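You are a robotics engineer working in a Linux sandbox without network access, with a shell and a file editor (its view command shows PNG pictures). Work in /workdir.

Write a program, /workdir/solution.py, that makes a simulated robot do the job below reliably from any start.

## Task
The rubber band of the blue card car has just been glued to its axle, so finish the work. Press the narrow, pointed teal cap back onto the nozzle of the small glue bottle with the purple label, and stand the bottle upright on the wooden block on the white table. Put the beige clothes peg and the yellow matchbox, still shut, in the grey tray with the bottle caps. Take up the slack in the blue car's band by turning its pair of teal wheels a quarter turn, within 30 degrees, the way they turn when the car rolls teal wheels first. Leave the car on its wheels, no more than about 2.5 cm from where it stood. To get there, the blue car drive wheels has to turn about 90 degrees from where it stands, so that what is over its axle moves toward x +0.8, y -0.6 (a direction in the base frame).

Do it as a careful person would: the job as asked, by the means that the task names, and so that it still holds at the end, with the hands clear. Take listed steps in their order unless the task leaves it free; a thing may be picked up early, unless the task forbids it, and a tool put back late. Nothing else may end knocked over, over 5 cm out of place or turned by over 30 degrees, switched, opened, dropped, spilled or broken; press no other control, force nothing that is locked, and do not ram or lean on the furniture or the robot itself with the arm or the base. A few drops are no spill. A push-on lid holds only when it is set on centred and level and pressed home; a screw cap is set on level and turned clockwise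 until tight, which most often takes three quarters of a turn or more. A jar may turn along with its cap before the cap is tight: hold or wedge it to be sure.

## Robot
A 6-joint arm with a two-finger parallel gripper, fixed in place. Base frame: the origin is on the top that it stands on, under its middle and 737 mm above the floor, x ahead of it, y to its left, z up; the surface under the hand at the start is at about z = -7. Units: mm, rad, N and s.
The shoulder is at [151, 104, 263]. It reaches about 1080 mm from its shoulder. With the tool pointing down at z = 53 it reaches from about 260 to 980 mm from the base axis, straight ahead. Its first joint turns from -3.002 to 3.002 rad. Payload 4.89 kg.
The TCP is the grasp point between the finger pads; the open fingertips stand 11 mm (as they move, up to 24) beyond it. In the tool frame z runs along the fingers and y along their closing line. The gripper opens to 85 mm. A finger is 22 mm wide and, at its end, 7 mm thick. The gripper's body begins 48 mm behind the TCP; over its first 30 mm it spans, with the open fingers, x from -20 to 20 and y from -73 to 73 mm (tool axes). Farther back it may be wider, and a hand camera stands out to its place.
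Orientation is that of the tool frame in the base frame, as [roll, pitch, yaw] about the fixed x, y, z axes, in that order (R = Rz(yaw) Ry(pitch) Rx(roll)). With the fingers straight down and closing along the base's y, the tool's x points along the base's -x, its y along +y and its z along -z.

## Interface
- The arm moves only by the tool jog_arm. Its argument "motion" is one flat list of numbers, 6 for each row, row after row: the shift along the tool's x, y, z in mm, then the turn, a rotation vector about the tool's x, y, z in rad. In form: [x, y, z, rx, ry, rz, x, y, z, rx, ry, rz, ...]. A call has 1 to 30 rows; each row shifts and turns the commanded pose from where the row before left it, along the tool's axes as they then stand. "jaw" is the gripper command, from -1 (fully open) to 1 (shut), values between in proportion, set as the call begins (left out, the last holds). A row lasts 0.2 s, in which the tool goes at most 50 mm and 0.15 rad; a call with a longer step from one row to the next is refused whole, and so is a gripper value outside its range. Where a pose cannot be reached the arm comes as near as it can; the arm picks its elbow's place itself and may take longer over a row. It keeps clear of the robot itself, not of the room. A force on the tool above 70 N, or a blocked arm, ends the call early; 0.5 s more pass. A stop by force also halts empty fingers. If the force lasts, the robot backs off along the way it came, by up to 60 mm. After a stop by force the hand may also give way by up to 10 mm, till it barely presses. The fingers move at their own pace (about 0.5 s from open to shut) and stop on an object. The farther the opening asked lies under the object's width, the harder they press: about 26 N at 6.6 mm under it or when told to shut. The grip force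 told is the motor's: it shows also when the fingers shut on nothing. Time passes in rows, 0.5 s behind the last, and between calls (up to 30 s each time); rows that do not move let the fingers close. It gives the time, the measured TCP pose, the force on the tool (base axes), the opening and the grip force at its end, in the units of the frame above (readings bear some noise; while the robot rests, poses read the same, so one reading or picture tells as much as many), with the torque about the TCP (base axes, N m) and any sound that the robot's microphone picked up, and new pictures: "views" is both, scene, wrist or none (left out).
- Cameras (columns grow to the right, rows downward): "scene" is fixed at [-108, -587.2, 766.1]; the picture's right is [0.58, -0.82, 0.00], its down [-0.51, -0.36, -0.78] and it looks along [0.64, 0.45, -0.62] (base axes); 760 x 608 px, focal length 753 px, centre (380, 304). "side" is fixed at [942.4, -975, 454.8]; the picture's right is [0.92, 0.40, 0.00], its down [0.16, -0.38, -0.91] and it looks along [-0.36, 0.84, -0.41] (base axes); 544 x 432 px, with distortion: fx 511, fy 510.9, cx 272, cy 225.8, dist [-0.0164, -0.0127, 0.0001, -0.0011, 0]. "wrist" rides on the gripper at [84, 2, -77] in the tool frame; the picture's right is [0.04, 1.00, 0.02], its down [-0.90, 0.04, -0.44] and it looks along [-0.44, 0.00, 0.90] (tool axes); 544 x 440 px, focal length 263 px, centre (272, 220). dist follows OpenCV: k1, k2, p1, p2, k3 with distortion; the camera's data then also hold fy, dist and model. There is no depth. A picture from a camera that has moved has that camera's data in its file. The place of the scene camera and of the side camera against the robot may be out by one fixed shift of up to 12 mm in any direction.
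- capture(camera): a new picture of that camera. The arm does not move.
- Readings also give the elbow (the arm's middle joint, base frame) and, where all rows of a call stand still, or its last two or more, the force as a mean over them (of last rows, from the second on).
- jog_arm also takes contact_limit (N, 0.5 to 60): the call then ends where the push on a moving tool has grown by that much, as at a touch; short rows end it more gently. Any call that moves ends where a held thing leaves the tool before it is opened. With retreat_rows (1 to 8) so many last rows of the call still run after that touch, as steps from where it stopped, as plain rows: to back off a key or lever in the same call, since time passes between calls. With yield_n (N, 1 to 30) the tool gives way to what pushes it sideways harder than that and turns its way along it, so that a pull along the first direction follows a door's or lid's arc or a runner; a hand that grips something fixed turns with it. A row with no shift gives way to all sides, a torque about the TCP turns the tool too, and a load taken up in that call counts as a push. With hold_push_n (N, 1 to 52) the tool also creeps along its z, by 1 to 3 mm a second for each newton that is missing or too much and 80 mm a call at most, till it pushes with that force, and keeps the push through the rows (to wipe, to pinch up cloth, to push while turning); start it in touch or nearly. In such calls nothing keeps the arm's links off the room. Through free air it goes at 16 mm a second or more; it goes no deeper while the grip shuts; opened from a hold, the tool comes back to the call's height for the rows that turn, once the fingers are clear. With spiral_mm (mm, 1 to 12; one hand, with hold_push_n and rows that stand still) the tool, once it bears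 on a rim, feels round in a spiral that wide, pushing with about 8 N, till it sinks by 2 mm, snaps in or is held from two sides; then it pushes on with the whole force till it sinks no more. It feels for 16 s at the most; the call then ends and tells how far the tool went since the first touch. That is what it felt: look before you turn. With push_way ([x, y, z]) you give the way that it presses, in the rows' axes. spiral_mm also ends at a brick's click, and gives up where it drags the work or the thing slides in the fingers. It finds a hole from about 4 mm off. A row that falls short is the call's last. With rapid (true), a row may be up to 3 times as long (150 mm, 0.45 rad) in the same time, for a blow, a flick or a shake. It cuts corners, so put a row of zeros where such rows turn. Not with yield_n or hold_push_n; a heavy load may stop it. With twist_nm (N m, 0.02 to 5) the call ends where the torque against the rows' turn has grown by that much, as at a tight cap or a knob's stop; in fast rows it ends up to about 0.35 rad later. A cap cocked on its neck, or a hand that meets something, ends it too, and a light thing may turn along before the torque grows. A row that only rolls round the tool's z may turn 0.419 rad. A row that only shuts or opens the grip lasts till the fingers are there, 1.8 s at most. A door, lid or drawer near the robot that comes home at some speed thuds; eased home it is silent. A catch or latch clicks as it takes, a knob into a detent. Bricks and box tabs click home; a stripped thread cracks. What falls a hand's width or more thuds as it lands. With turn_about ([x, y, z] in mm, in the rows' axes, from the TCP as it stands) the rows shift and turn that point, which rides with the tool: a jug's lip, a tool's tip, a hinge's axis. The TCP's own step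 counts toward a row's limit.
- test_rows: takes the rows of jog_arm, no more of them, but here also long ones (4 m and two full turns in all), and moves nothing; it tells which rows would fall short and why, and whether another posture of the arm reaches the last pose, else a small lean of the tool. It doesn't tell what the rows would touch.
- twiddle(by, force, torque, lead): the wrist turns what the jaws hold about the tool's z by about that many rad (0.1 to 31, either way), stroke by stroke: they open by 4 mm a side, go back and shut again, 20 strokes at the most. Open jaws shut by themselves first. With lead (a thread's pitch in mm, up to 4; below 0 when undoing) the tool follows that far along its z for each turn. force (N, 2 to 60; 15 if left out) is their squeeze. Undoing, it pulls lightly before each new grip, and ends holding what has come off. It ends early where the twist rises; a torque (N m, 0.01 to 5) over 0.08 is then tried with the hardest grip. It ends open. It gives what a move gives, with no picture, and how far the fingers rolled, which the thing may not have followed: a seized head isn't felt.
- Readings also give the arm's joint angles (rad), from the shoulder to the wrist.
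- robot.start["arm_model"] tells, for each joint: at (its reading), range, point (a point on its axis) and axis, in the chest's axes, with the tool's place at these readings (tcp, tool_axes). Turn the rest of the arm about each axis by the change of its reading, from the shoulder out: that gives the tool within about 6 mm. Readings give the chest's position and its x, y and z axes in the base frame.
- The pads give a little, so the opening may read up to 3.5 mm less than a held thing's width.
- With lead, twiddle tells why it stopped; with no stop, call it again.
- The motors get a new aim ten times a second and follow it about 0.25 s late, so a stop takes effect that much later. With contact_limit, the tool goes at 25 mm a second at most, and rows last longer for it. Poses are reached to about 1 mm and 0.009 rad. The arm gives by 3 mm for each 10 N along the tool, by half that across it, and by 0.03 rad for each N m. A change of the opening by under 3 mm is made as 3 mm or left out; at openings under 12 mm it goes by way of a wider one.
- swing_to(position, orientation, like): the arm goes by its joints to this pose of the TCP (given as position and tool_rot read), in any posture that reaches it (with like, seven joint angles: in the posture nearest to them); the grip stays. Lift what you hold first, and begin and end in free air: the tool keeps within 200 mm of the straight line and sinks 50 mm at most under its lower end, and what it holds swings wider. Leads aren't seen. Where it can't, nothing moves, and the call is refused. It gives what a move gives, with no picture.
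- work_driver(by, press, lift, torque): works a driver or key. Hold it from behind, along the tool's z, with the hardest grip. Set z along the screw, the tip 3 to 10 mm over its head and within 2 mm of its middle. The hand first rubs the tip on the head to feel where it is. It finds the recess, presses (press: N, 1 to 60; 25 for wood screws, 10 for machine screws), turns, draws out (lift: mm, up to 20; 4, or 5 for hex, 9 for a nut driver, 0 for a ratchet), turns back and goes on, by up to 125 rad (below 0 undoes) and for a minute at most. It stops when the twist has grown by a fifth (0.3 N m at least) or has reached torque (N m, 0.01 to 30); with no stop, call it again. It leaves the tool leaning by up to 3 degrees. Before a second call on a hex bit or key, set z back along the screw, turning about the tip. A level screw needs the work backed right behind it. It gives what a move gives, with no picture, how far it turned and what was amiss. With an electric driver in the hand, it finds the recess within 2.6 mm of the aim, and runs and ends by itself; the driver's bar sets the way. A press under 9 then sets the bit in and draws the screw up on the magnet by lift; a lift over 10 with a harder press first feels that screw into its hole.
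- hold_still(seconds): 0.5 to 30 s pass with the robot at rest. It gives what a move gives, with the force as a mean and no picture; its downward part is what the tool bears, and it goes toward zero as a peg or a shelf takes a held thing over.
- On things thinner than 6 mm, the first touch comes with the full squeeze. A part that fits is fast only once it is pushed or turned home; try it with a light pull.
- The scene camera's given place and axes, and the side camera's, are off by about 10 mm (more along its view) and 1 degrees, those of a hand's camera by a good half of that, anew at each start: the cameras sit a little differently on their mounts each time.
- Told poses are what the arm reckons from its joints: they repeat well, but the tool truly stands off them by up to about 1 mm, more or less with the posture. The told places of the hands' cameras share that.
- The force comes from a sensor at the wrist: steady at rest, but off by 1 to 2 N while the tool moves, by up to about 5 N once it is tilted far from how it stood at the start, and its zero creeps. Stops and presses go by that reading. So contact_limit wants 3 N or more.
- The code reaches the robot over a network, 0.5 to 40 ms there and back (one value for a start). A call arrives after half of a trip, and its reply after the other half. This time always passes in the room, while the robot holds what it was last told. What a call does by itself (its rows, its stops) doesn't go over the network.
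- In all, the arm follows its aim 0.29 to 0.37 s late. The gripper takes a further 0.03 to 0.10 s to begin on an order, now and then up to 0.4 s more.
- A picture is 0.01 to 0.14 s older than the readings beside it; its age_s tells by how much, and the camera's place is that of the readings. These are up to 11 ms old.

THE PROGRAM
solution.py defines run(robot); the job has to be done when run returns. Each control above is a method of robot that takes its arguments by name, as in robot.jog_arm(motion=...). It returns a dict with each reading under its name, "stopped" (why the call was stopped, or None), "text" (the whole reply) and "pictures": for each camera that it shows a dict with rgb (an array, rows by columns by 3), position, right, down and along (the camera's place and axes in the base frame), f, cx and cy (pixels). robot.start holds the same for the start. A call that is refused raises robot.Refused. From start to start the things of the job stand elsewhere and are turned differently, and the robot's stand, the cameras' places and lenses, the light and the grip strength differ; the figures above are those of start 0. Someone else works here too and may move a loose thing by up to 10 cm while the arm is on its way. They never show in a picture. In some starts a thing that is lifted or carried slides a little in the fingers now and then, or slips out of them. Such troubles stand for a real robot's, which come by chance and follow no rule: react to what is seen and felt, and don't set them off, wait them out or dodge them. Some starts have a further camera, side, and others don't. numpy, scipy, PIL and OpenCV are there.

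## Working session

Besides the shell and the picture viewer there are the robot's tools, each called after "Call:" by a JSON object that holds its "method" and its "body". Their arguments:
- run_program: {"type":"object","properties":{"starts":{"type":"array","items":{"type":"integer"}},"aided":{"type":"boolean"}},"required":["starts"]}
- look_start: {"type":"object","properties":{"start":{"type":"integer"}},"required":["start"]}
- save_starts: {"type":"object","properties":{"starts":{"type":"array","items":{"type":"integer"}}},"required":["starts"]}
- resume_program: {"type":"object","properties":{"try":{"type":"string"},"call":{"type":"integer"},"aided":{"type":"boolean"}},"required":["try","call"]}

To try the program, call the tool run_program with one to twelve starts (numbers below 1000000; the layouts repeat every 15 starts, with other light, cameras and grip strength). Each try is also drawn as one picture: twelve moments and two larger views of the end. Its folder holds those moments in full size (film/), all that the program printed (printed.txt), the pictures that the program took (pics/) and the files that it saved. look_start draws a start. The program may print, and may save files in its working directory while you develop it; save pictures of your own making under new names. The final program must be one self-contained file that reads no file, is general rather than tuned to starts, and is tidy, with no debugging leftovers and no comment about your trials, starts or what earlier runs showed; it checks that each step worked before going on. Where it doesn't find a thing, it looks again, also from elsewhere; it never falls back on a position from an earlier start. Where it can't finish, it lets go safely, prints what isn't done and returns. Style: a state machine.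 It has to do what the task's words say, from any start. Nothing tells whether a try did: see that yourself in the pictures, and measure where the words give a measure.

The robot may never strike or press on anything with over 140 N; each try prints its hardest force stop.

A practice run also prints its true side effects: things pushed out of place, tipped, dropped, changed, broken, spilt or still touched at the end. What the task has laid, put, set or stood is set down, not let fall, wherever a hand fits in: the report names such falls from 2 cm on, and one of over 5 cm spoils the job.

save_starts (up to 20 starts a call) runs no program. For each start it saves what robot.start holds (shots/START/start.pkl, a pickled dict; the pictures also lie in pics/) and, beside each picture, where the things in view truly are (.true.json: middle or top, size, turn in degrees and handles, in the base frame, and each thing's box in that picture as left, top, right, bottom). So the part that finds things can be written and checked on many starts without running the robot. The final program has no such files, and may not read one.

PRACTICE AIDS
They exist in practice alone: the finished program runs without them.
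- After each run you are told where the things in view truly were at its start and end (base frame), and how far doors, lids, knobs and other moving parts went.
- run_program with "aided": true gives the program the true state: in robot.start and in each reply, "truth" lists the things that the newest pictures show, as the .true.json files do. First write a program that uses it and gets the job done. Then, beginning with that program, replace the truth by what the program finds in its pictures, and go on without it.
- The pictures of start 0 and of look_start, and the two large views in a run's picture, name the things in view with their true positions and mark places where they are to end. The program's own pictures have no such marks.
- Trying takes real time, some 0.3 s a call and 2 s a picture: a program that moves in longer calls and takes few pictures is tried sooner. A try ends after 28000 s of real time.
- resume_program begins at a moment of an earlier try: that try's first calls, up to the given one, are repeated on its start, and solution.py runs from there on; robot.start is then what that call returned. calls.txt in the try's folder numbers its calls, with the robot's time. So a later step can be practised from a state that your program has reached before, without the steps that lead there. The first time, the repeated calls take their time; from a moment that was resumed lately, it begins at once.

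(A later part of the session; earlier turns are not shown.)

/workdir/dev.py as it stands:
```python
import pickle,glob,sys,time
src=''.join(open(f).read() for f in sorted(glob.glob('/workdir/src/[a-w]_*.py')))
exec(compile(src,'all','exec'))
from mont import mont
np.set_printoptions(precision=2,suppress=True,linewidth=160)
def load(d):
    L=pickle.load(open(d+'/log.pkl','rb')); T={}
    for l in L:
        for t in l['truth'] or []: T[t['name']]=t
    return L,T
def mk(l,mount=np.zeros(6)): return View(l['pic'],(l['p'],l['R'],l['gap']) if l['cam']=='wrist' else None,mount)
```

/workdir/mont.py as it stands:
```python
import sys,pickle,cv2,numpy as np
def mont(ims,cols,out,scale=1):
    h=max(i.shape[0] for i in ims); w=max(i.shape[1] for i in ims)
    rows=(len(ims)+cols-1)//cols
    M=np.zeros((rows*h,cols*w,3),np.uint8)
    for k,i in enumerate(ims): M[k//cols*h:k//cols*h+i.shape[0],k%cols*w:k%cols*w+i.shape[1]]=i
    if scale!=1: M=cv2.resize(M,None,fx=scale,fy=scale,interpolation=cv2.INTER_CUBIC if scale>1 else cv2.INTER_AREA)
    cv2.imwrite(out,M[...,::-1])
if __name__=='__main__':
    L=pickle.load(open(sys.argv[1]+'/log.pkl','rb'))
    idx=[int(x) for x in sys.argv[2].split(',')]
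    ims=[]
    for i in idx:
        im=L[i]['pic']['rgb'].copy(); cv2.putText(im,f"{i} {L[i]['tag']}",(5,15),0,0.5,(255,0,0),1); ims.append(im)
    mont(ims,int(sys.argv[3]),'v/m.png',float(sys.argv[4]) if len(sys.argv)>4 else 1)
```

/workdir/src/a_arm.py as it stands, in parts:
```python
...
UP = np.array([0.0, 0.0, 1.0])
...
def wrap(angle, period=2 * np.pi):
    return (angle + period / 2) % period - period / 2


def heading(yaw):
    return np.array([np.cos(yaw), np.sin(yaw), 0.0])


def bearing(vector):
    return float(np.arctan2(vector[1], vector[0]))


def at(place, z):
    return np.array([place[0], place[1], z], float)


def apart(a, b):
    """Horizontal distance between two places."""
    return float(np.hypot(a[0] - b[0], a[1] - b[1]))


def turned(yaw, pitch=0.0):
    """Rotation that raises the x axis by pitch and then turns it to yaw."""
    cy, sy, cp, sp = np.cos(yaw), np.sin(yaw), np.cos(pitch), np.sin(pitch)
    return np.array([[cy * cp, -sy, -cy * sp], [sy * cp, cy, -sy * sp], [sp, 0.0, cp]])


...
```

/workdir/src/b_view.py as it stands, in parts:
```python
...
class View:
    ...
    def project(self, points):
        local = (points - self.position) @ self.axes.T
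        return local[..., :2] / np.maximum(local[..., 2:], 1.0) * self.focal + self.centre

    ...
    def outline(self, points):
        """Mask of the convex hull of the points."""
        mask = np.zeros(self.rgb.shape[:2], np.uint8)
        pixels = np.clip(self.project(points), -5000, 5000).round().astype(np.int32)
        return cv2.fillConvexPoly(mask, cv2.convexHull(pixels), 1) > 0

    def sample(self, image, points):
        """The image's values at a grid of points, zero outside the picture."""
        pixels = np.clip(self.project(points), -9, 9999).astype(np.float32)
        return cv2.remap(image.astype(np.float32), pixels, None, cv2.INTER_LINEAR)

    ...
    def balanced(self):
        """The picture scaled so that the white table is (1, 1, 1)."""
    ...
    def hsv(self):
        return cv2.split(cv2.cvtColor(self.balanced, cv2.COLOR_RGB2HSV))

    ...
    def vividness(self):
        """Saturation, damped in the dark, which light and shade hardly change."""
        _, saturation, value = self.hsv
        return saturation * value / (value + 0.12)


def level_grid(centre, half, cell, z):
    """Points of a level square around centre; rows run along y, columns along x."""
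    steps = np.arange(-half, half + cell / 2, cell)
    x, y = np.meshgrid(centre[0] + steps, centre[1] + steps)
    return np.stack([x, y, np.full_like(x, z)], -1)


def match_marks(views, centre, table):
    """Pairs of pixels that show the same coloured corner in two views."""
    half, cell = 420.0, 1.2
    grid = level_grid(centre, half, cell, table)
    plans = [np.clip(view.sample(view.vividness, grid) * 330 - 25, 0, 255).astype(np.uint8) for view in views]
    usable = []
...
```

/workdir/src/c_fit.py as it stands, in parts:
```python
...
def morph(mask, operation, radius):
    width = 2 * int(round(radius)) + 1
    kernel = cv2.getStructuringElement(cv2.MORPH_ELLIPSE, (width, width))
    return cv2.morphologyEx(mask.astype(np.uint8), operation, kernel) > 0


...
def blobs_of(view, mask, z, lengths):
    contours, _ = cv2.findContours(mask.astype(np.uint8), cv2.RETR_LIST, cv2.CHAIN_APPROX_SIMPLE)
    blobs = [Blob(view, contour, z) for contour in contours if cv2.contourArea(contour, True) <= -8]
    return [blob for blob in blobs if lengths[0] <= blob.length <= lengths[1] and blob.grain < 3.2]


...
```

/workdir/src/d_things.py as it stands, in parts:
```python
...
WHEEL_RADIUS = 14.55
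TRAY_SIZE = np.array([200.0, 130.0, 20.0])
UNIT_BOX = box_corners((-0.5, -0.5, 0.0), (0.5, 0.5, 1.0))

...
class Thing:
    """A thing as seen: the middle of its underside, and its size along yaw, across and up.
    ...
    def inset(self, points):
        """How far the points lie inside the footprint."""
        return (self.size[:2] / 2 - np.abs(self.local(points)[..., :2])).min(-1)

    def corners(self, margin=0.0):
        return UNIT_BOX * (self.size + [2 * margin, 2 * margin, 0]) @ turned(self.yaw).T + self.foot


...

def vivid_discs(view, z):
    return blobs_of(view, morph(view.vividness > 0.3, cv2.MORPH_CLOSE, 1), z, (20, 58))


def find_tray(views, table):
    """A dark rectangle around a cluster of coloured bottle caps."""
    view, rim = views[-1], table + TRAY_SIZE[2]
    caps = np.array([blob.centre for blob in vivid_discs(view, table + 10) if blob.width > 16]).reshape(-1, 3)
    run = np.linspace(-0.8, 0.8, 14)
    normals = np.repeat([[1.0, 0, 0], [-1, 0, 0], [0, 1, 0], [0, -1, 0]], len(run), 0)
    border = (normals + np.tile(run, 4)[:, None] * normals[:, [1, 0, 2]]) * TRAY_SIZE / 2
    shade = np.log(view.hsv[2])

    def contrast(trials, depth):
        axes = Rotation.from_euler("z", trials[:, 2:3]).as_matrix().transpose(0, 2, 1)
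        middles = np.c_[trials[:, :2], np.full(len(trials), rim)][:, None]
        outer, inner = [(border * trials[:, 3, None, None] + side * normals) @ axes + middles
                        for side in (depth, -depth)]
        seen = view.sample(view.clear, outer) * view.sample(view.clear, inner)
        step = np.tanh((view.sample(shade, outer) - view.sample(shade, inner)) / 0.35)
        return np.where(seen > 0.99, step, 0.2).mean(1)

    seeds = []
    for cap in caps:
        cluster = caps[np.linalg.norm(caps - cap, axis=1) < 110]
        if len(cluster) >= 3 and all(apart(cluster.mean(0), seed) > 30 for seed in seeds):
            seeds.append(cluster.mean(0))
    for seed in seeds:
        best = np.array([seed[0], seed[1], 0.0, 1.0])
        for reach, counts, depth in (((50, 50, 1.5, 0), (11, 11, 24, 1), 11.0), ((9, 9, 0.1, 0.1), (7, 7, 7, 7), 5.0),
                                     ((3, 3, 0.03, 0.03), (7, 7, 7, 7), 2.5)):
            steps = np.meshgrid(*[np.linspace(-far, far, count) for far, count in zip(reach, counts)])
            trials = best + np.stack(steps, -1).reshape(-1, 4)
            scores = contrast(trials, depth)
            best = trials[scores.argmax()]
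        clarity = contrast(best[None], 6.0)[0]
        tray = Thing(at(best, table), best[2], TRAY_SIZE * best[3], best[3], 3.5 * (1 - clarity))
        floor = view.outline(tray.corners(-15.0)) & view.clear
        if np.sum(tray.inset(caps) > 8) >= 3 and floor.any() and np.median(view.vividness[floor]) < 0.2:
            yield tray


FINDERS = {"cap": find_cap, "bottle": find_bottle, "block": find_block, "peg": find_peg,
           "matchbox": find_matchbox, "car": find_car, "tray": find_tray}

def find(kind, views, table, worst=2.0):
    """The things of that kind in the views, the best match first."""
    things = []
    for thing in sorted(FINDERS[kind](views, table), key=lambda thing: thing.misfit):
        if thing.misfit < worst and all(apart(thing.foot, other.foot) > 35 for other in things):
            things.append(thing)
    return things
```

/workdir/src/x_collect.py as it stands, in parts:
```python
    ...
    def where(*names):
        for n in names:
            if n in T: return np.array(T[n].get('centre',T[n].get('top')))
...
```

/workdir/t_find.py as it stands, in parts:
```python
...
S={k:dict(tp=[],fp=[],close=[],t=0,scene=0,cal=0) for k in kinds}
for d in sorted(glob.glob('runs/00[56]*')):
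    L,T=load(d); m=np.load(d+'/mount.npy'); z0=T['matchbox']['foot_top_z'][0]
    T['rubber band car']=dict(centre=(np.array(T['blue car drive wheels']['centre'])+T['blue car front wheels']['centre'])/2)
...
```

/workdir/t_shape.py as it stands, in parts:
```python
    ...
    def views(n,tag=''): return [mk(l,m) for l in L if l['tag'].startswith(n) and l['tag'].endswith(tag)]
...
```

```bash
cd /workdir && nproc && free -g && python3 mont.py runs/005_start0 0,3,4,5,6,7,8,9,10 3 0.8 && python3 -c "
import pickle
L=pickle.load(open('runs/005_start0/log.pkl','rb'))
for i,l in enumerate(L): print(i,l['tag'],l['cam'])
T={}
for l in L:
    for t in l['truth'] or []: T[t['name']]=t
for k,v in T.items(): print(k,{a:b for a,b in v.items() if a not in('name','box')})
"
```

```text
2
               total        used        free      shared  buff/cache   available
Mem:               3           0           3           0           0           3
Swap:              0           0           0
0 start scene
1 start wrist
2 start side
3 cal wrist
4 cal wrist
5 cal wrist
6 cal wrist
7 cal wrist
8 cal wrist
9 cal wrist
10 cal wrist
11 instant glue cap high wrist
12 instant glue cap low wrist
13 instant glue cap low wrist
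14 instant glue bottle high wrist
15 instant glue bottle low wrist
16 instant glue bottle low wrist
17 wooden block high wrist
18 wooden block low wrist
19 beige clothes peg high wrist
20 beige clothes peg low wrist
21 matchbox high wrist
22 matchbox low wrist
23 rubber band car high wrist
24 rubber band car low wrist
25 cap tray high wrist
26 cap tray low wrist
instant glue bottle {'centre': [530.0, -457.0, 26.0], 'size': [21.0, 21.0, 65.0], 'yaw': 66.0, 'tilt': 0, 'foot_top_z': [-7.0, 59.0]}
wooden block top {'top': [600.0, -426.0, 15.0], 'size': [77.0, 58.0], 'yaw': -34.0}
beige clothes peg {'centre': [948.0, -374.0, -2.0], 'size': [68.0, 8.0, 10.0], 'yaw': -146.0, 'tilt': 0, 'foot_top_z': [-7.0, 3.0]}
cap tray {'centre': [427.0, 400.0, 3.0], 'size': [192.0, 125.0, 19.0], 'yaw': 137.0, 'tilt': 0, 'foot_top_z': [-7.0, 13.0]}
matchbox {'centre': [696.0, -196.0, 1.0], 'size': [51.0, 36.0, 14.0], 'yaw': -161.0, 'tilt': 0, 'foot_top_z': [-7.0, 8.0]}
blue car drive wheels {'centre': [524.0, -103.0, 7.0], 'handles': [[506.0, -125.0, 7.0]], 'moves': 'turns', 'axis': [0.64, 0.77, 0.0], 'pivot': [523.0, -105.0, 7.0], 'now': -0.0, 'shut_open': [0.0, 360.0]}
matchstick {'centre': [663.0, -267.0, -6.0], 'size': [30.0, 2.0, 2.0], 'yaw': -66.0, 'tilt': 0, 'foot_top_z': [-7.0, -4.0]}
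matchbox tray {'centre': [696.0, -196.0, -2.0], 'handles': [[673.0, -204.0, 0.0]], 'moves': 'slides', 'axis': [-0.94, -0.33, 0.0], 'now': 0.0, 'shut_open': [0.0, 42.0]}
wooden block {'centre': [600.0, -426.0, 4.0], 'size': [86.0, 67.0, 21.0], 'yaw': -40.0, 'tilt': 0, 'foot_top_z': [-7.0, 15.0]}
instant glue cap {'centre': [386.0, -262.0, 7.0], 'size': [17.0, 17.0, 28.0], 'yaw': -79.0, 'tilt': 0, 'foot_top_z': [-7.0, 21.0]}
rubber band {'centre': [752.0, -91.0, -6.0], 'corners': [[767.0, -93.0, -6.0], [746.0, -77.0, -6.0], [737.0, -87.0, -6.0], [757.0, -105.0, -6.0]], 'top_z': -6.0}
rubber band car {'centre': [492.0, -79.0, 10.0], 'size': [85.0, 45.0, 8.0], 'yaw': -40.0, 'tilt': 0, 'foot_top_z': [5.0, 14.0]}
blue car front wheels {'centre': [460.0, -56.0, 8.0], 'handles': [[443.0, -77.0, 8.0]], 'moves': 'turns', 'axis': [0.64, 0.77, 0.0], 'pivot': [461.0, -54.0, 8.0], 'now': -0.0, 'shut_open': [0.0, 360.0]}
pierced orange bottle cap {'centre': [467.0, 122.0, -1.0], 'size': [29.0, 29.0, 11.0], 'yaw': -87.0, 'tilt': 0, 'foot_top_z': [-7.0, 4.0]}
wheel and axle {'centre': [390.0, 127.0, 25.0], 'size': [29.0, 29.0, 63.0], 'yaw': -40.0, 'tilt': 0, 'foot_top_z': [-7.0, 57.0]}
pierced green bottle cap {'centre': [519.0, 167.0, -1.0], 'size': [29.0, 29.0, 11.0], 'yaw': -56.0, 'tilt': 0, 'foot_top_z': [-7.0, 4.0]}
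reed sleeve {'centre': [329.0, 169.0, -4.0], 'size': [5.0, 6.0, 44.0], 'yaw': 58.0, 'tilt': 90, 'foot_top_z': [-7.0, -1.0]}
card offcut {'centre': [207.0, 14.0, -6.0], 'size': [17.0, 10.0, 1.0], 'yaw': 46.0, 'tilt': 0, 'foot_top_z': [-7.0, -5.0]}
awl {'centre': [888.0, -517.0, 3.0], 'size': [28.0, 28.0, 123.0], 'yaw': -28.0, 'tilt': 82, 'foot_top_z': [-20.0, 25.0]}
hot glue stick {'centre': [878.0, -316.0, -3.0], 'size': [7.0, 7.0, 96.0], 'yaw': -134.0, 'tilt': 90, 'foot_top_z': [-8.0, 1.0]}
matchstick end {'centre': [564.0, -319.0, -6.0], 'size': [10.0, 2.0, 2.0], 'yaw': -59.0, 'tilt': 0, 'foot_top_z': [-7.0, -4.0]}
jaw of the beige clothes peg {'centre': [941.0, -368.0, -2.0], 'moves': 'turns', 'axis': [0.0, 0.0, -1.0], 'pivot': [945.0, -370.0, -6.0], 'now': -0.0, 'shut_open': [0.0, 20.0]}
glue gun switch {'centre': [965.0, -242.0, 94.0], 'handles': [[965.0, -242.0, 94.0]], 'moves': 'slides', 'axis': [-0.73, 0.6, -0.34], 'now': 0.0, 'shut_open': [0.0, 12.0]}
glue gun {'centre': [948.0, -228.0, 43.0], 'size': [130.0, 74.0, 102.0], 'yaw': -40.0, 'tilt': 0, 'foot_top_z': [-8.0, 95.0]}
glue gun trigger {'centre': [951.0, -230.0, 38.0], 'handles': [[946.0, -226.0, 37.0]], 'moves': 'slides', 'axis': [0.77, -0.64, -0.01], 'now': -0.0, 'shut_open': [0.0, 11.0]}
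red clothes peg {'centre': [976.0, -465.0, -2.0], 'size': [68.0, 8.0, 10.0], 'yaw': 24.0, 'tilt': 0, 'foot_top_z': [-7.0, 3.0]}
jaw of the red clothes peg {'centre': [982.0, -472.0, -2.0], 'moves': 'turns', 'axis': [0.0, 0.0, -1.0], 'pivot': [978.0, -469.0, -6.0], 'now': -0.0, 'shut_open': [0.0, 20.0]}
long card strip {'centre': [300.0, 283.0, -6.0], 'size': [85.0, 14.0, 1.0], 'yaw': -38.0, 'tilt': 0, 'foot_top_z': [-7.0, -5.0]}
bottle cap {'centre': [492.0, 379.0, 3.0], 'size': [29.0, 29.0, 11.0], 'yaw': -143.0, 'tilt': 0, 'foot_top_z': [-3.0, 8.0]}
short card strip {'centre': [346.0, 267.0, -6.0], 'size': [39.0, 10.0, 1.0], 'yaw': -32.0, 'tilt': 0, 'foot_top_z': [-7.0, -5.0]}
```

View /workdir/start0/pics/000_scene.png

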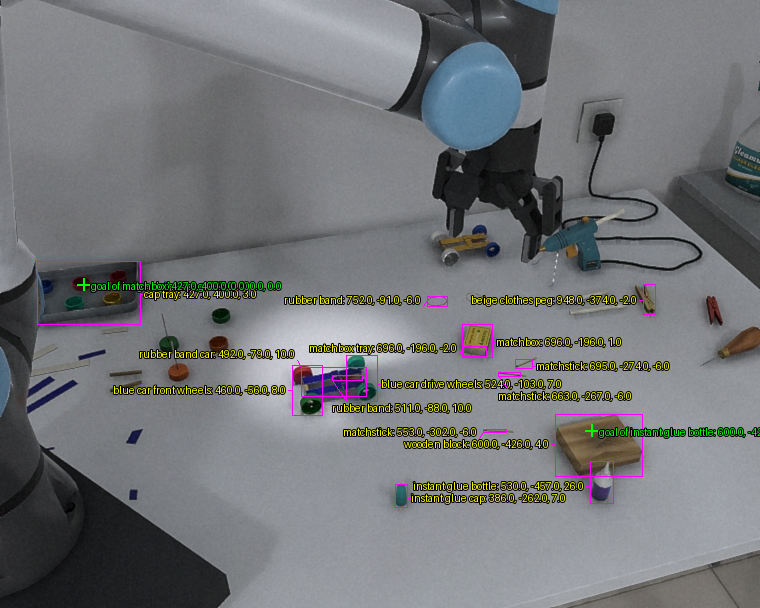

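View /workdir/v/m.png

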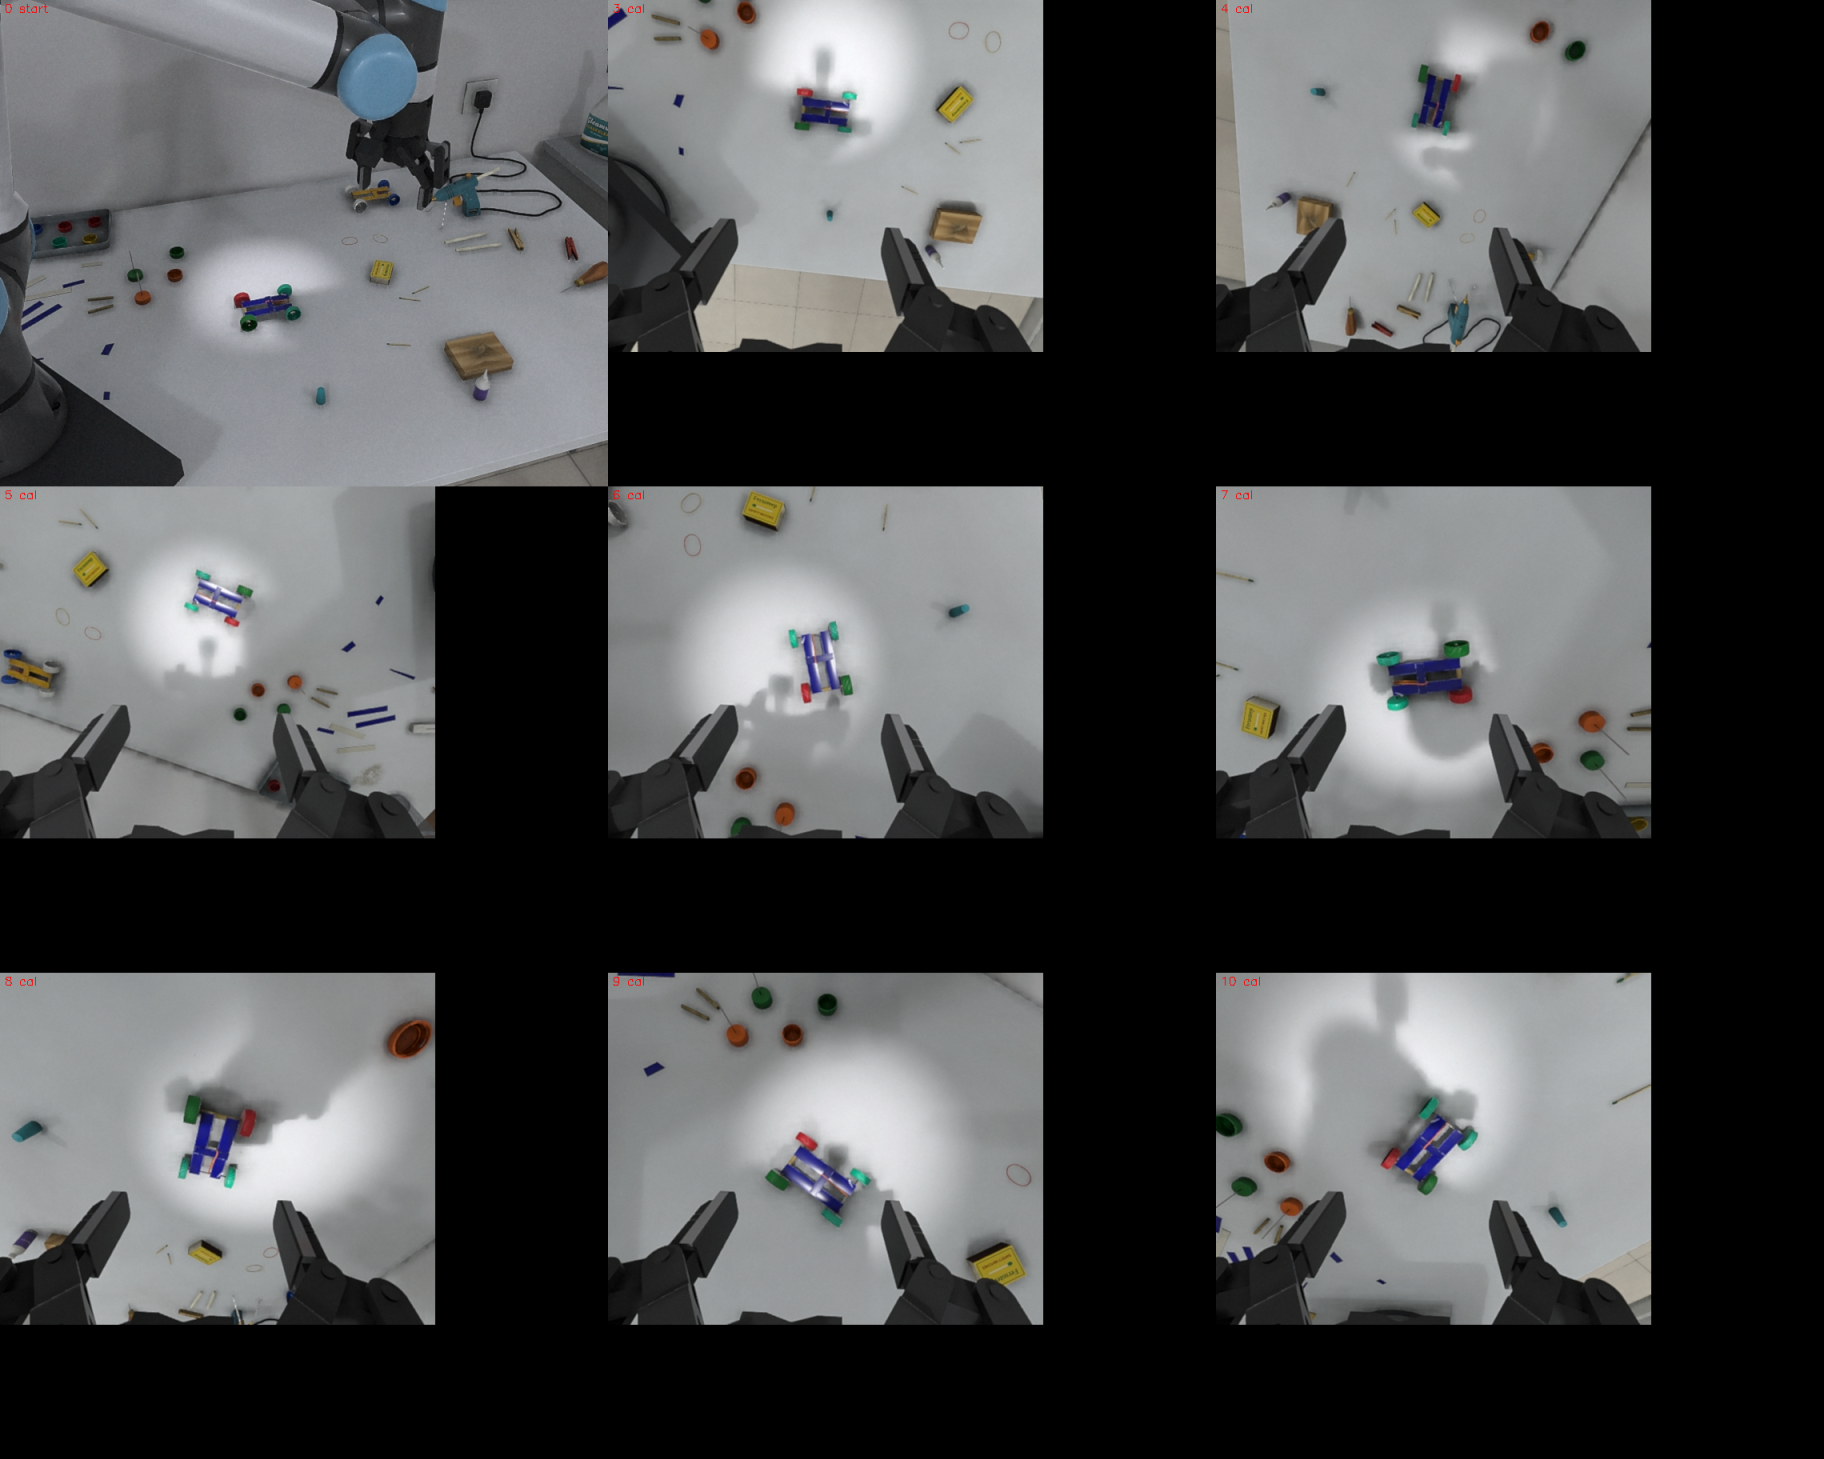

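```bash
cd /workdir && cat > t_tray.py <<'EOF'
from dev import *
ims=[]
for d in sorted(glob.glob('runs/00[56]*')):
    L,T=load(d); m=np.load(d+'/mount.npy'); z0=T['matchbox']['foot_top_z'][0]
    V=[mk(l,m) for l in L if l['tag'].startswith('cap tray')]
    F=find('tray',V,z0,3); v=V[-1]; im=np.clip(v.balanced*190,0,255).astype(np.uint8).copy()
    t=T['cap tray']; tt=Thing(at(t['centre'],z0),np.radians(t['yaw']),np.array(t['size']),1,0)
    for th,col in [(tt,(0,255,0))]+[(f,(255,0,0)) for f in F[:1]]:
        c=th.corners()[[1,3,7,5]]
        for p in v.project(c): cv2.circle(im,tuple(int(x) for x in p),2,col,-1)
    cv2.putText(im,d[14:]+' %.2f'%F[0].misfit,(5,15),0,.5,(255,0,0),1)
    ims.append(im[:300,70:470])
mont(ims,4,'v/t.png')
EOF
python3 t_tray.py
```

```text
(no output)
```

View /workdir/v/t.png

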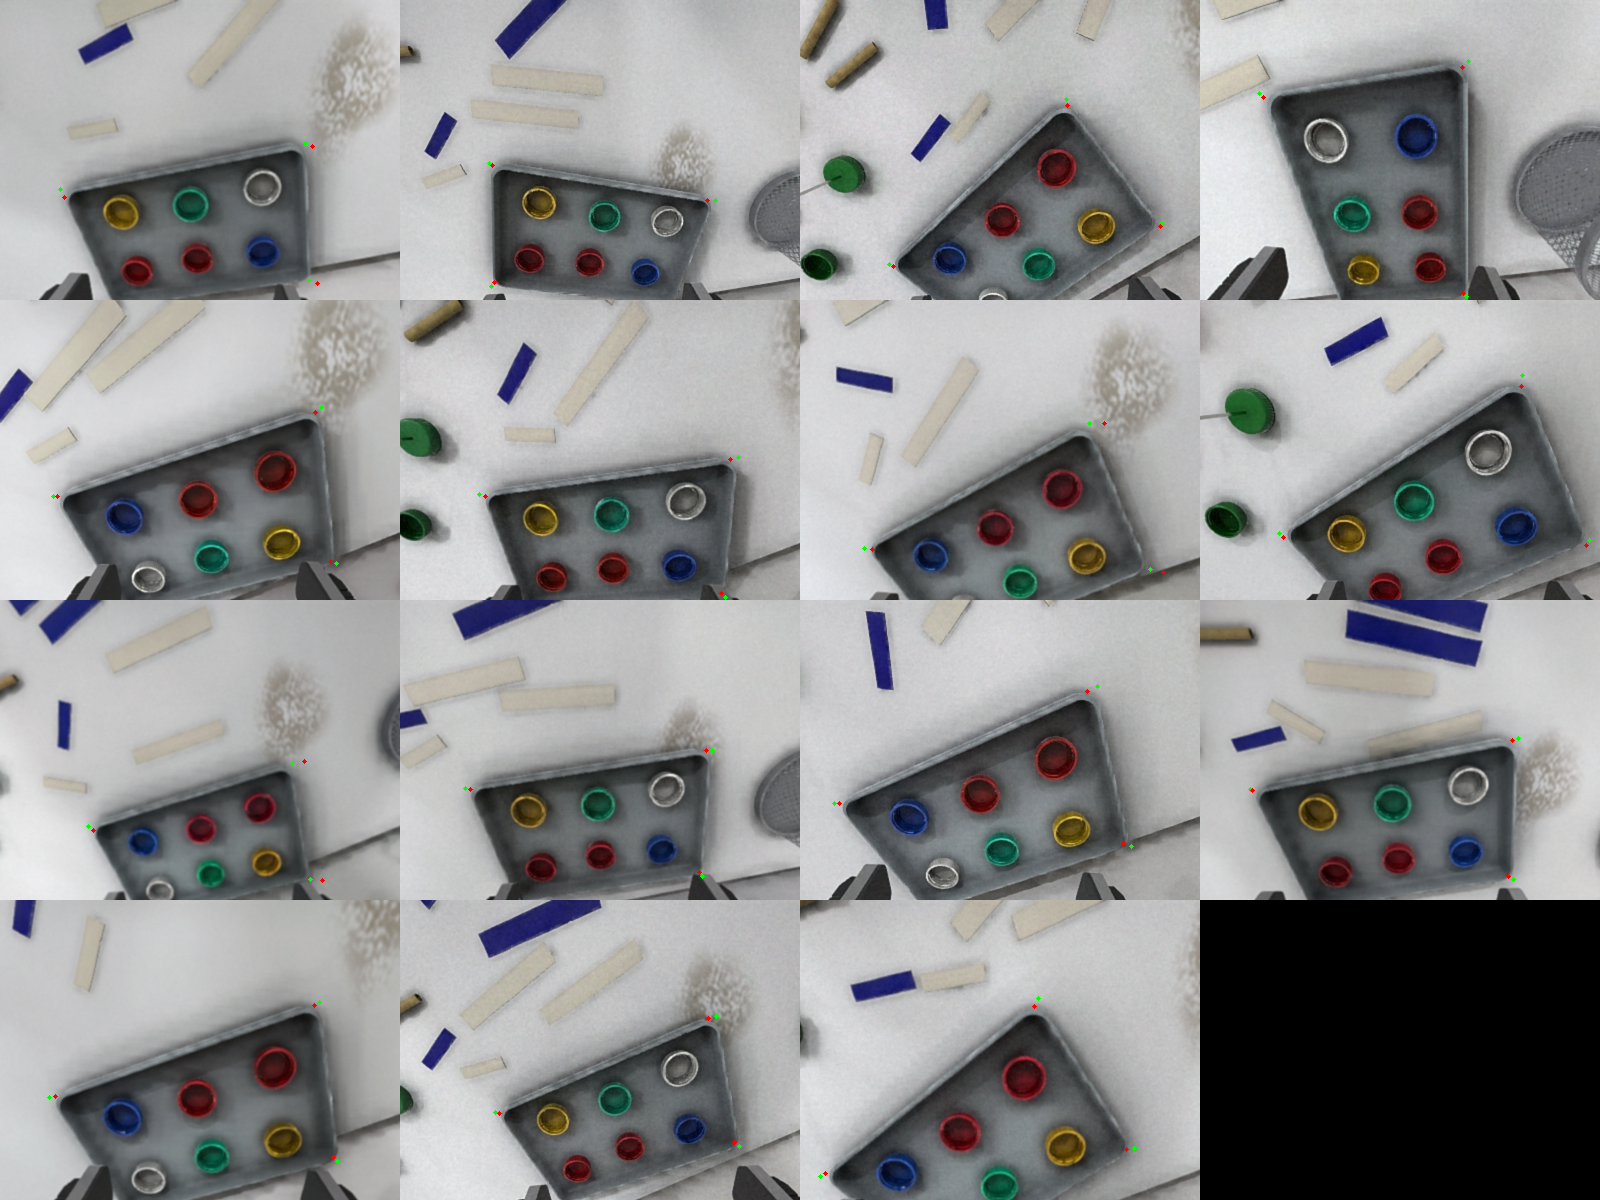

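```bash
cd /workdir && python3 - <<'EOF'
import re
s=open('src/d_things.py').read()
a=s.index('def vivid_discs'); b=s.index('FINDERS =')
new='''def find_tray(views, table):
    """A dark rectangle around a cluster of coloured bottle caps."""
    last, rim = views[-1], table + TRAY_SIZE[2]
    discs = blobs_of(last, morph(last.vividness > 0.3, cv2.MORPH_CLOSE, 1), table + 10, (20, 62))
    caps = np.array([blob.centre for blob in discs if blob.width > 16]).reshape(-1, 3)
    run = np.linspace(-0.8, 0.8, 14)
    normals = np.repeat([[1.0, 0, 0], [-1, 0, 0], [0, 1, 0], [0, -1, 0]], len(run), 0)
    border = (normals + np.tile(run, 4)[:, None] * normals[:, [1, 0, 2]]) * TRAY_SIZE / 2

    def contrast(view, trials, depth):
        axes = Rotation.from_euler("z", trials[:, 2:3]).as_matrix().transpose(0, 2, 1)
        middles = np.c_[trials[:, :2], np.full(len(trials), rim)][:, None]
        outer, inner = [(border * trials[:, 3, None, None] + side * normals) @ axes + middles
                        for side in (depth, -depth)]
        seen = view.sample(view.clear, outer) * view.sample(view.clear, inner)
        step = np.tanh((view.sample(view.shade, outer) - view.sample(view.shade, inner)) / 0.8)
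        return np.where(seen > 0.99, step, 0.2).mean(1)

    seeds = []
    for cap in caps:
        cluster = caps[np.linalg.norm(caps - cap, axis=1) < 110]
        if len(cluster) >= 3 and all(apart(cluster.mean(0), seed) > 30 for seed in seeds):
            seeds.append(cluster.mean(0))
    for seed in seeds:
        best = np.array([seed[0], seed[1], 0.0, 1.0])
        for reach, counts, depth in (((50, 50, 1.5, 0), (11, 11, 24, 1), 11.0),
                                     ((12, 12, 0.12, 0.1), (7, 7, 7, 7), 6.0),
                                     ((5, 5, 0.05, 0.05), (7, 7, 7, 7), 3.0),
                                     ((2, 2, 0.02, 0.02), (5, 5, 5, 5), 2.0)):
            steps = np.meshgrid(*[np.linspace(-far, far, count) for far, count in zip(reach, counts)])
            trials = best + np.stack(steps, -1).reshape(-1, 4)
            best = trials[sum(contrast(view, trials, depth) for view in views).argmax()]
        clarity = np.mean([contrast(view, best[None], 6.0) for view in views])
        tray = Thing(at(best, table), best[2], TRAY_SIZE * best[3], best[3], 0.6 / max(clarity, 0.01))
        floor = last.outline(tray.corners(-15.0)) & last.clear
        if np.sum(tray.inset(caps) > 8) >= 3 and floor.any() and np.median(last.vividness[floor]) < 0.2:
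            yield tray


def find_bottle_caps(views, tray):
    """The coloured or white rings on the tray's floor."""
    size = BOTTLE_CAP_SIZE * tray.scale
    grid = level_grid(tray.foot, 130, 1.0, tray.foot[2] + TRAY_FLOOR)
    inside = tray.inset(grid) > size[0] / 2 - 3
    marked = seen = 0.0
    for view in views:
        value = view.sample(view.hsv[2], grid + size[2] * UP)
        bright = (value / np.percentile(value[inside], 65) - 1.12) / 0.25
        vivid = (view.sample(view.vividness, grid + size[2] / 2 * UP) - 0.22) / 0.2
        clear = view.sample(view.clear, grid + size[2] * UP)
        marked, seen = marked + np.clip(np.maximum(bright, vivid), 0, 1) * clear, seen + clear
    radius = np.hypot(*np.mgrid[-22:23, -22:23]) - size[0] / 2
    ring, around = (radius > -3.5) & (radius < -0.5), (radius > 1.5) & (radius < 4.5)
    marked = marked * (tray.inset(grid) > 1) / np.maximum(seen, 1.0)
    match = cv2.filter2D(marked, -1, ring / ring.sum() - around / around.sum()) * inside
    peaks = (match == ndimage.maximum_filter(match, 35)) & (match > 0.36)
    return [Thing(foot, 0.0, size, tray.scale, 0.0) for foot in grid[peaks]]


def find_wall(views, tray):
    """The wall behind the tray, by its dark seam with the table: its normal and its distance."""
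    cell = 2.0
    grid = level_grid(tray.foot, 800, cell, tray.foot[2])
    seam = weight = 0.0
    for view in views:
        groove = cv2.morphologyEx(view.shade, cv2.MORPH_BLACKHAT, np.ones((9, 9), np.uint8))
        usable = ndimage.binary_erosion(view.clear & ~view.outline(tray.corners(8.0)), iterations=4)
        trust = view.sample(usable, grid) * (400 / np.linalg.norm(grid - view.position, axis=-1)) ** 4
        seam, weight = seam + view.sample(np.minimum(groove, 0.12) - 0.03, grid) * trust, weight + trust
    seam = (seam / (weight + 0.02)).astype(np.float32)
    lines = []
    for yaw in bearing(tray.foot) + np.arange(-1.3, 1.3, 0.008):
        beyond = ((tray.corners() - tray.foot) @ heading(yaw)).max() + np.arange(-10.0, 350.0, 1.5)
        points = (tray.foot + beyond[:, None, None] * heading(yaw)
                  + np.arange(-650, 650, 8)[:, None] * heading(yaw + np.pi / 2))
        cells = ((points - grid[0, 0])[..., :2] / cell).astype(np.float32)
        strength = ndimage.gaussian_filter1d(cv2.remap(seam, cells, None, cv2.INTER_LINEAR).mean(1), 1.0)
        lines.append((strength.max(), yaw, beyond[strength.argmax()]))
    _, yaw, beyond = max(lines)
    return heading(yaw), tray.foot @ heading(yaw) + beyond


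'''
s=s[:a]+new+s[b:]
s=s.replace('''TRAY_SIZE = np.array([200.0, 130.0, 20.0])
''','''TRAY_SIZE, TRAY_FLOOR = np.array([194.0, 124.0, 20.0]), 4.0
BOTTLE_CAP_SIZE = np.array([30.0, 30.0, 11.5])
''')
s=s.replace('''        """How far the points lie inside the footprint."""
        return (self.size[:2] / 2 - np.abs(self.local(points)[..., :2])).min(-1)
''','''        """How far the points lie inside the footprint, which is round if as long as it is wide."""
        local = np.abs(self.local(points)[..., :2])
        if self.size[0] == self.size[1]:
            return self.size[0] / 2 - np.linalg.norm(local, axis=-1)
        excess = local - self.size[:2] / 2
        return -np.minimum(excess.max(-1), 0) - np.linalg.norm(np.maximum(excess, 0), axis=-1)
''')
open('src/d_things.py','w').write(s)
s=open('src/b_view.py').read()
s=s.replace('''        return saturation * value / (value + 0.12)

''','''        return saturation * value / (value + 0.12)

    @cached_property
    def shade(self):
        return np.log(self.hsv[2])

    @cached_property
    def bare(self):
        """Pixels that show nothing but the table: pale, even and not very dark."""
        smooth = cv2.GaussianBlur(self.shade, (0, 0), 0.8)
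        detail = np.abs(smooth - cv2.medianBlur(smooth, 5)) + np.abs(smooth - cv2.GaussianBlur(smooth, (0, 0), 1.5))
        covered = (self.vividness > 0.17) | (self.hsv[2] < 0.33) | (detail > 0.045)
        return self.clear & ~morph(covered & self.clear, cv2.MORPH_CLOSE, 3)

''',1)
open('src/b_view.py','w').write(s)
EOF
cat > t_tray.py <<'EOF'
from dev import *
ims=[]
for d in sorted(glob.glob('runs/00[56]*')):
    L,T=load(d); m=np.load(d+'/mount.npy'); z0=T['matchbox']['foot_top_z'][0]
    LL=[l for l in L if l['tag'].startswith('cap tray')]
    V=[mk(l,m) for l in LL]
    F=find('tray',V,z0,3); v=V[-1]; im=np.clip(v.balanced*190,0,255).astype(np.uint8).copy()
    t=T['cap tray']; tt=Thing(at(t['centre'],z0),np.radians(t['yaw']),np.array(t['size']),1,0); f=F[0]
    for th,col in [(tt,(0,255,0)),(f,(255,0,0))]:
        c=th.corners()[[1,3,7,5]]
        for p in v.project(c): cv2.circle(im,tuple(int(x) for x in p),2,col,-1)
    C=find_bottle_caps(V,f); TC=[x for x in LL[-1]['truth'] if x['name']=='bottle cap']
    e=[min(apart(c.foot,x['centre']) for c in C) for x in TC]
    t0=time.time(); n,dd=find_wall([mk(l,m) for l in L if l['tag']=='cal']+V[:1],f); t0=time.time()-t0
    n2,d2=find_wall([mk(l,m) for l in L if l['tag']=='cal']+V,f)
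    p0=f.foot+n*(dd-f.foot@n); tt_=np.cross(n,UP)
    for p in v.project(p0+np.arange(-300,300,20)[:,None]*tt_): cv2.circle(im,tuple(int(x) for x in p),1,(255,0,255),-1)
    print(d[14:],(f.foot-tt.foot)[:2],'%.1f sc %.3f mis %.2f'%(np.degrees(wrap(f.yaw-tt.yaw,np.pi)),f.scale/t['size'][0]*200,f.misfit),len(C),np.round(e,1),[x['size'][0] for x in TC][:3],'wall %.1f %.1f | %.1f %.1f'%(np.degrees(bearing(n)),dd-f.foot@n,np.degrees(bearing(n2)),d2-f.foot@n2),'gap %.1f t %.1f'%(dd-(tt.corners()@n).max(),t0))
    ims.append(im[100:400,70:470])
mont(ims,5,'v/t.png',0.8)
EOF
python3 t_tray.py; python3 t_find.py tray
```

```text
0 [-0.53 -0.63] 0.6 sc 1.000 mis 1.18 6 [2.8 2.8 1.5 2.8 3.4 2.8] [29.0, 29.0, 29.0] wall 50.7 72.5 | 50.7 74.0 gap 3.1 t 1.0
1 [-1.42 -1.33] 0.8 sc 0.996 mis 0.98 6 [1.7 1.6 0.9 2.4 1.7 1.7] [28.0, 28.0, 28.0] wall 47.3 105.6 | 47.3 104.1 gap 14.7 t 0.9
10 [ 1.81 -1.63] 0.1 sc 1.000 mis 1.11 6 [2.3 1.6 2.3 2.5 3.1 1.8] [29.0, 29.0, 29.0] wall 90.9 107.1 | 90.9 108.6 gap 36.3 t 0.8
14 [ 0.31 -0.46] 0.4 sc 1.002 mis 1.23 6 [1.7 0.9 2.9 1.6 5.8 1.6] [32.0, 32.0, 32.0] wall 95.7 111.4 | 95.7 109.9 gap 2.4 t 0.9
3 [-38.46  34.57] -89.7 sc 0.854 mis 1.65 4 [ 1.5  6.6  5.5 67.4  3.5 71. ] [32.0, 32.0, 32.0] wall 81.0 111.2 | 92.0 91.2 gap 57.5 t 0.9
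7 [ 0.27 -1.13] -0.1 sc 0.998 mis 1.21 6 [0.9 0.9 1.3 1.2 2.  2.9] [31.0, 31.0, 31.0] wall 88.2 94.9 | 88.2 94.9 gap -6.2 t 0.8
17 [-3.01  8.46] -0.9 sc 1.082 mis 0.97 6 [1.1 0.5 0.5 0.5 1.1 2.5] [28.0, 28.0, 28.0] wall 47.6 71.1 | 47.6 71.1 gap 5.8 t 0.8
19 [ 0.98 -0.08] -0.1 sc 1.006 mis 1.15 6 [0.9 1.9 0.1 2.2 1.3 3.1] [32.0, 32.0, 32.0] wall 95.5 115.4 | 95.9 113.1 gap 39.3 t 0.8
20 [ 0.24 -2.69] 0.5 sc 0.984 mis 1.32 6 [0.7 1.  1.7 0.7 1.  3.2] [28.0, 28.0, 28.0] wall 85.2 77.2 | 85.2 77.2 gap 0.5 t 0.9
21 [ 0.16 -1.28] 0.6 sc 0.998 mis 0.96 6 [0.7 1.7 1.3 1.2 2.8 2.1] [31.0, 31.0, 31.0] wall 85.6 116.3 | 85.6 114.8 gap 41.6 t 0.8
23 [ 1.9  -1.22] 0.3 sc 1.003 mis 1.42 6 [1.2 0.8 4.2 2.1 3.9 2.2] [31.0, 31.0, 31.0] wall 88.2 92.0 | 88.2 89.0 gap 19.9 t 0.8
24 [ 0.33 -0.43] 0.4 sc 1.000 mis 0.91 6 [2.1 3.5 0.5 2.4 5.1 3.7] [29.0, 29.0, 29.0] wall 51.8 132.6 | 51.8 131.1 gap 65.3 t 0.9
26 [ 0.13 -0.57] 0.1 sc 1.010 mis 1.33 6 [1.8 1.7 5.5 2.6 4.5 1. ] [32.0, 32.0, 32.0] wall 86.5 71.2 | 86.5 71.2 gap -7.7 t 0.9
27 [ 0.04 -1.74] -0.5 sc 0.995 mis 1.11 6 [1.3 1.3 0.3 1.1 1.3 0.3] [29.0, 29.0, 29.0] wall 83.3 109.6 | 83.3 109.6 gap 33.6 t 0.8
28 [1.76 0.56] -0.3 sc 1.002 mis 1.21 6 [2.4 2.6 3.6 3.6 3.8 0.5] [32.0, 32.0, 32.0] wall 94.7 112.2 | 94.7 112.2 gap 21.0 t 0.9
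tray scene 10 cal 2 tp 52 [1.22 1.74 2.68] t 1.1 close 15 [-2.37  2.03  0.    1.    1.18  0.  ] [9.72 9.04 0.   0.04 0.19 0.  ] 1.65
    fp 38 [(np.float32(0.91), '17', 0, [556.0, 261.0], False), (np.float32(1.07), '19', 1, [227.0, 694.0], False), (np.float32(1.1), '27', 0, [170.0, 569.0], False), (np.float32(1.12), '3', 0, [233.0, 638.0], False), (np.float32(1.22), '28', 0, [74.0, 622.0], False)]
```

View /workdir/v/t.png

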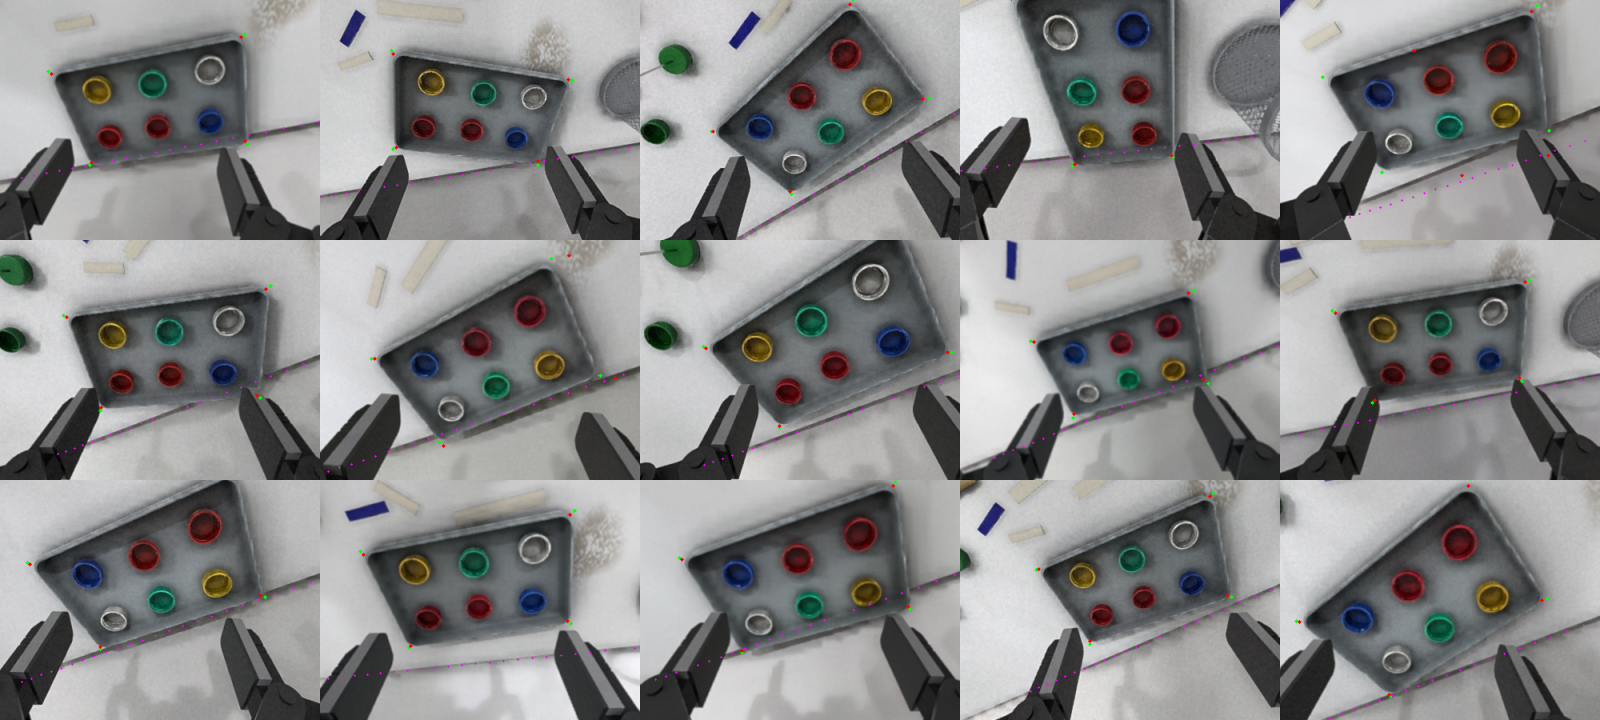

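```bash
cd /workdir && python3 - <<'EOF'
s=open('src/d_things.py').read()
s=s.replace('''        step = np.tanh((view.sample(view.shade, outer) - view.sample(view.shade, inner)) / 0.8)
''','''        step = np.tanh((view.sample(paleness[view], outer) - view.sample(paleness[view], inner)) / 1.2)
''')
s=s.replace('''* TRAY_SIZE / 2

    def contrast''','''* TRAY_SIZE / 2
    paleness = {view: view.shade + 8 * np.clip(view.balanced[..., 0] / view.balanced[..., 1] - 1, -0.1, 0.0)
                for view in views}

    def contrast''')
s=s.replace("((50, 50, 1.5, 0), (11, 11, 24, 1), 11.0)","((50, 50, 1.5, 0.04), (11, 11, 24, 2), 11.0)")
s=s.replace('"""A dark rectangle around','"""A dark, cool grey rectangle around')
open('src/d_things.py','w').write(s)
EOF
cat > t_tray2.py <<'EOF'
from dev import *
for d in sorted(glob.glob('runs/00[56]*')):
    L,T=load(d); m=np.load(d+'/mount.npy'); z0=T['matchbox']['foot_top_z'][0]
    LL=[l for l in L if l['tag'].startswith('cap tray')]
    V=[mk(l,m) for l in LL]
    F=find('tray',V,z0,3); f=F[0]
    t=T['cap tray']; tt=Thing(at(t['centre'],z0),np.radians(t['yaw']),np.array(t['size']),1,0)
    TC=[x for x in LL[-1]['truth'] if x['name']=='bottle cap']
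    R=turned(bearing(f.foot-V[-1].position))
    print(d[14:],(f.foot-tt.foot)[:2],'%.1f sc %.3f mis %.2f'%(np.degrees(wrap(f.yaw-tt.yaw,np.pi)),f.scale/t['size'][0]*200,f.misfit),end=' ')
    for vv in (V[:1],V[1:]):
        C=find_bottle_caps(vv,f)
        e=np.array([((min(C,key=lambda c:apart(c.foot,x['centre'])).foot-x['centre'])@R)[:2] for x in TC])
        print('|',len(C),e.mean(0),e.std(0),end=' ')
    print(np.array(TC[0]['foot_top_z'])-z0)
EOF
python3 t_tray2.py
```

```text
0 [-0.06 -0.08] 0.6 sc 1.007 mis 1.06 | 6 [1.6  0.92] [0.6  0.93] | 6 [2.84 0.41] [1.59 1.09] [ 4. 15.]
1 [-0.76 -1.33] 0.8 sc 0.996 mis 1.00 | 6 [ 0.59 -0.45] [1.21 0.58] | 6 [ 1.25 -0.96] [1.21 0.8 ] [ 4. 15.]
10 [ 1.49 -1.37] 0.1 sc 1.007 mis 1.05 | 6 [ 1.16 -1.04] [1.13 0.93] | 6 [ 1.73 -0.7 ] [1.35 1.05] [ 4. 15.]
14 [0.24 0.69] 0.1 sc 1.017 mis 1.05 | 6 [1.94 0.63] [2.17 0.65] | 6 [2.63 0.59] [2.83 1.24] [ 5. 17.]
3 [ 1.31 -0.13] -0.4 sc 1.008 mis 1.37 | 6 [1.51 0.78] [0.99 0.54] | 6 [1.87 0.22] [1.59 1.37] [ 4. 17.]
7 [ 0.27 -0.13] -0.5 sc 1.005 mis 1.08 | 6 [ 0.45 -0.05] [0.87 0.71] | 6 [ 1.6  -0.33] [1.4  1.55] [ 4. 16.]
17 [-0.76 -2.12] -0.1 sc 0.993 mis 1.30 | 6 [0.3  0.11] [1.1  0.82] | 6 [ 0.21 -0.57] [1.05 0.77] [ 3. 14.]
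19 [0.02 0.49] -0.5 sc 1.012 mis 1.05 | 6 [0.86 0.58] [0.8 0.4] | 6 [1.9  0.02] [1.31 1.05] [ 4. 17.]
20 [-0.09 -2.69] -0.1 sc 0.984 mis 1.06 | 5 [-3.54  9.19] [ 6.65 20.51] | 6 [0.53 0.02] [1.98 0.88] [ 4. 14.]
21 [ 0.13 -1.21] 0.4 sc 1.005 mis 0.94 | 6 [ 0.38 -0.39] [0.75 0.49] | 6 [ 1.36 -0.18] [1.66 1.02] [ 4. 16.]
23 [ 1.9  -0.89] 0.3 sc 1.000 mis 1.24 | 6 [ 1.78 -0.72] [1.47 0.62] | 6 [2.07 0.06] [2.2  1.23] [ 5. 16.]
24 [-0.33  0.02] 0.0 sc 1.007 mis 0.82 | 6 [1.78 0.18] [0.63 0.64] | 6 [ 2.4  -0.63] [1.49 1.08] [ 4. 15.]
26 [-0.01 -0.31] 0.1 sc 1.006 mis 1.14 | 6 [1.65 0.46] [1.86 0.66] | 6 [2.55 0.53] [2.   1.54] [ 5. 17.]
27 [ 0.04 -1.07] -0.1 sc 1.009 mis 1.07 | 6 [0.55 0.22] [0.43 0.2 ] | 6 [ 1.81 -0.11] [1.04 0.78] [ 4. 15.]
28 [1.09 0.23] -0.3 sc 1.008 mis 1.04 | 6 [2.03 0.18] [1.   0.88] | 6 [2.48 0.4 ] [1.95 1.49] [ 4. 16.]
```

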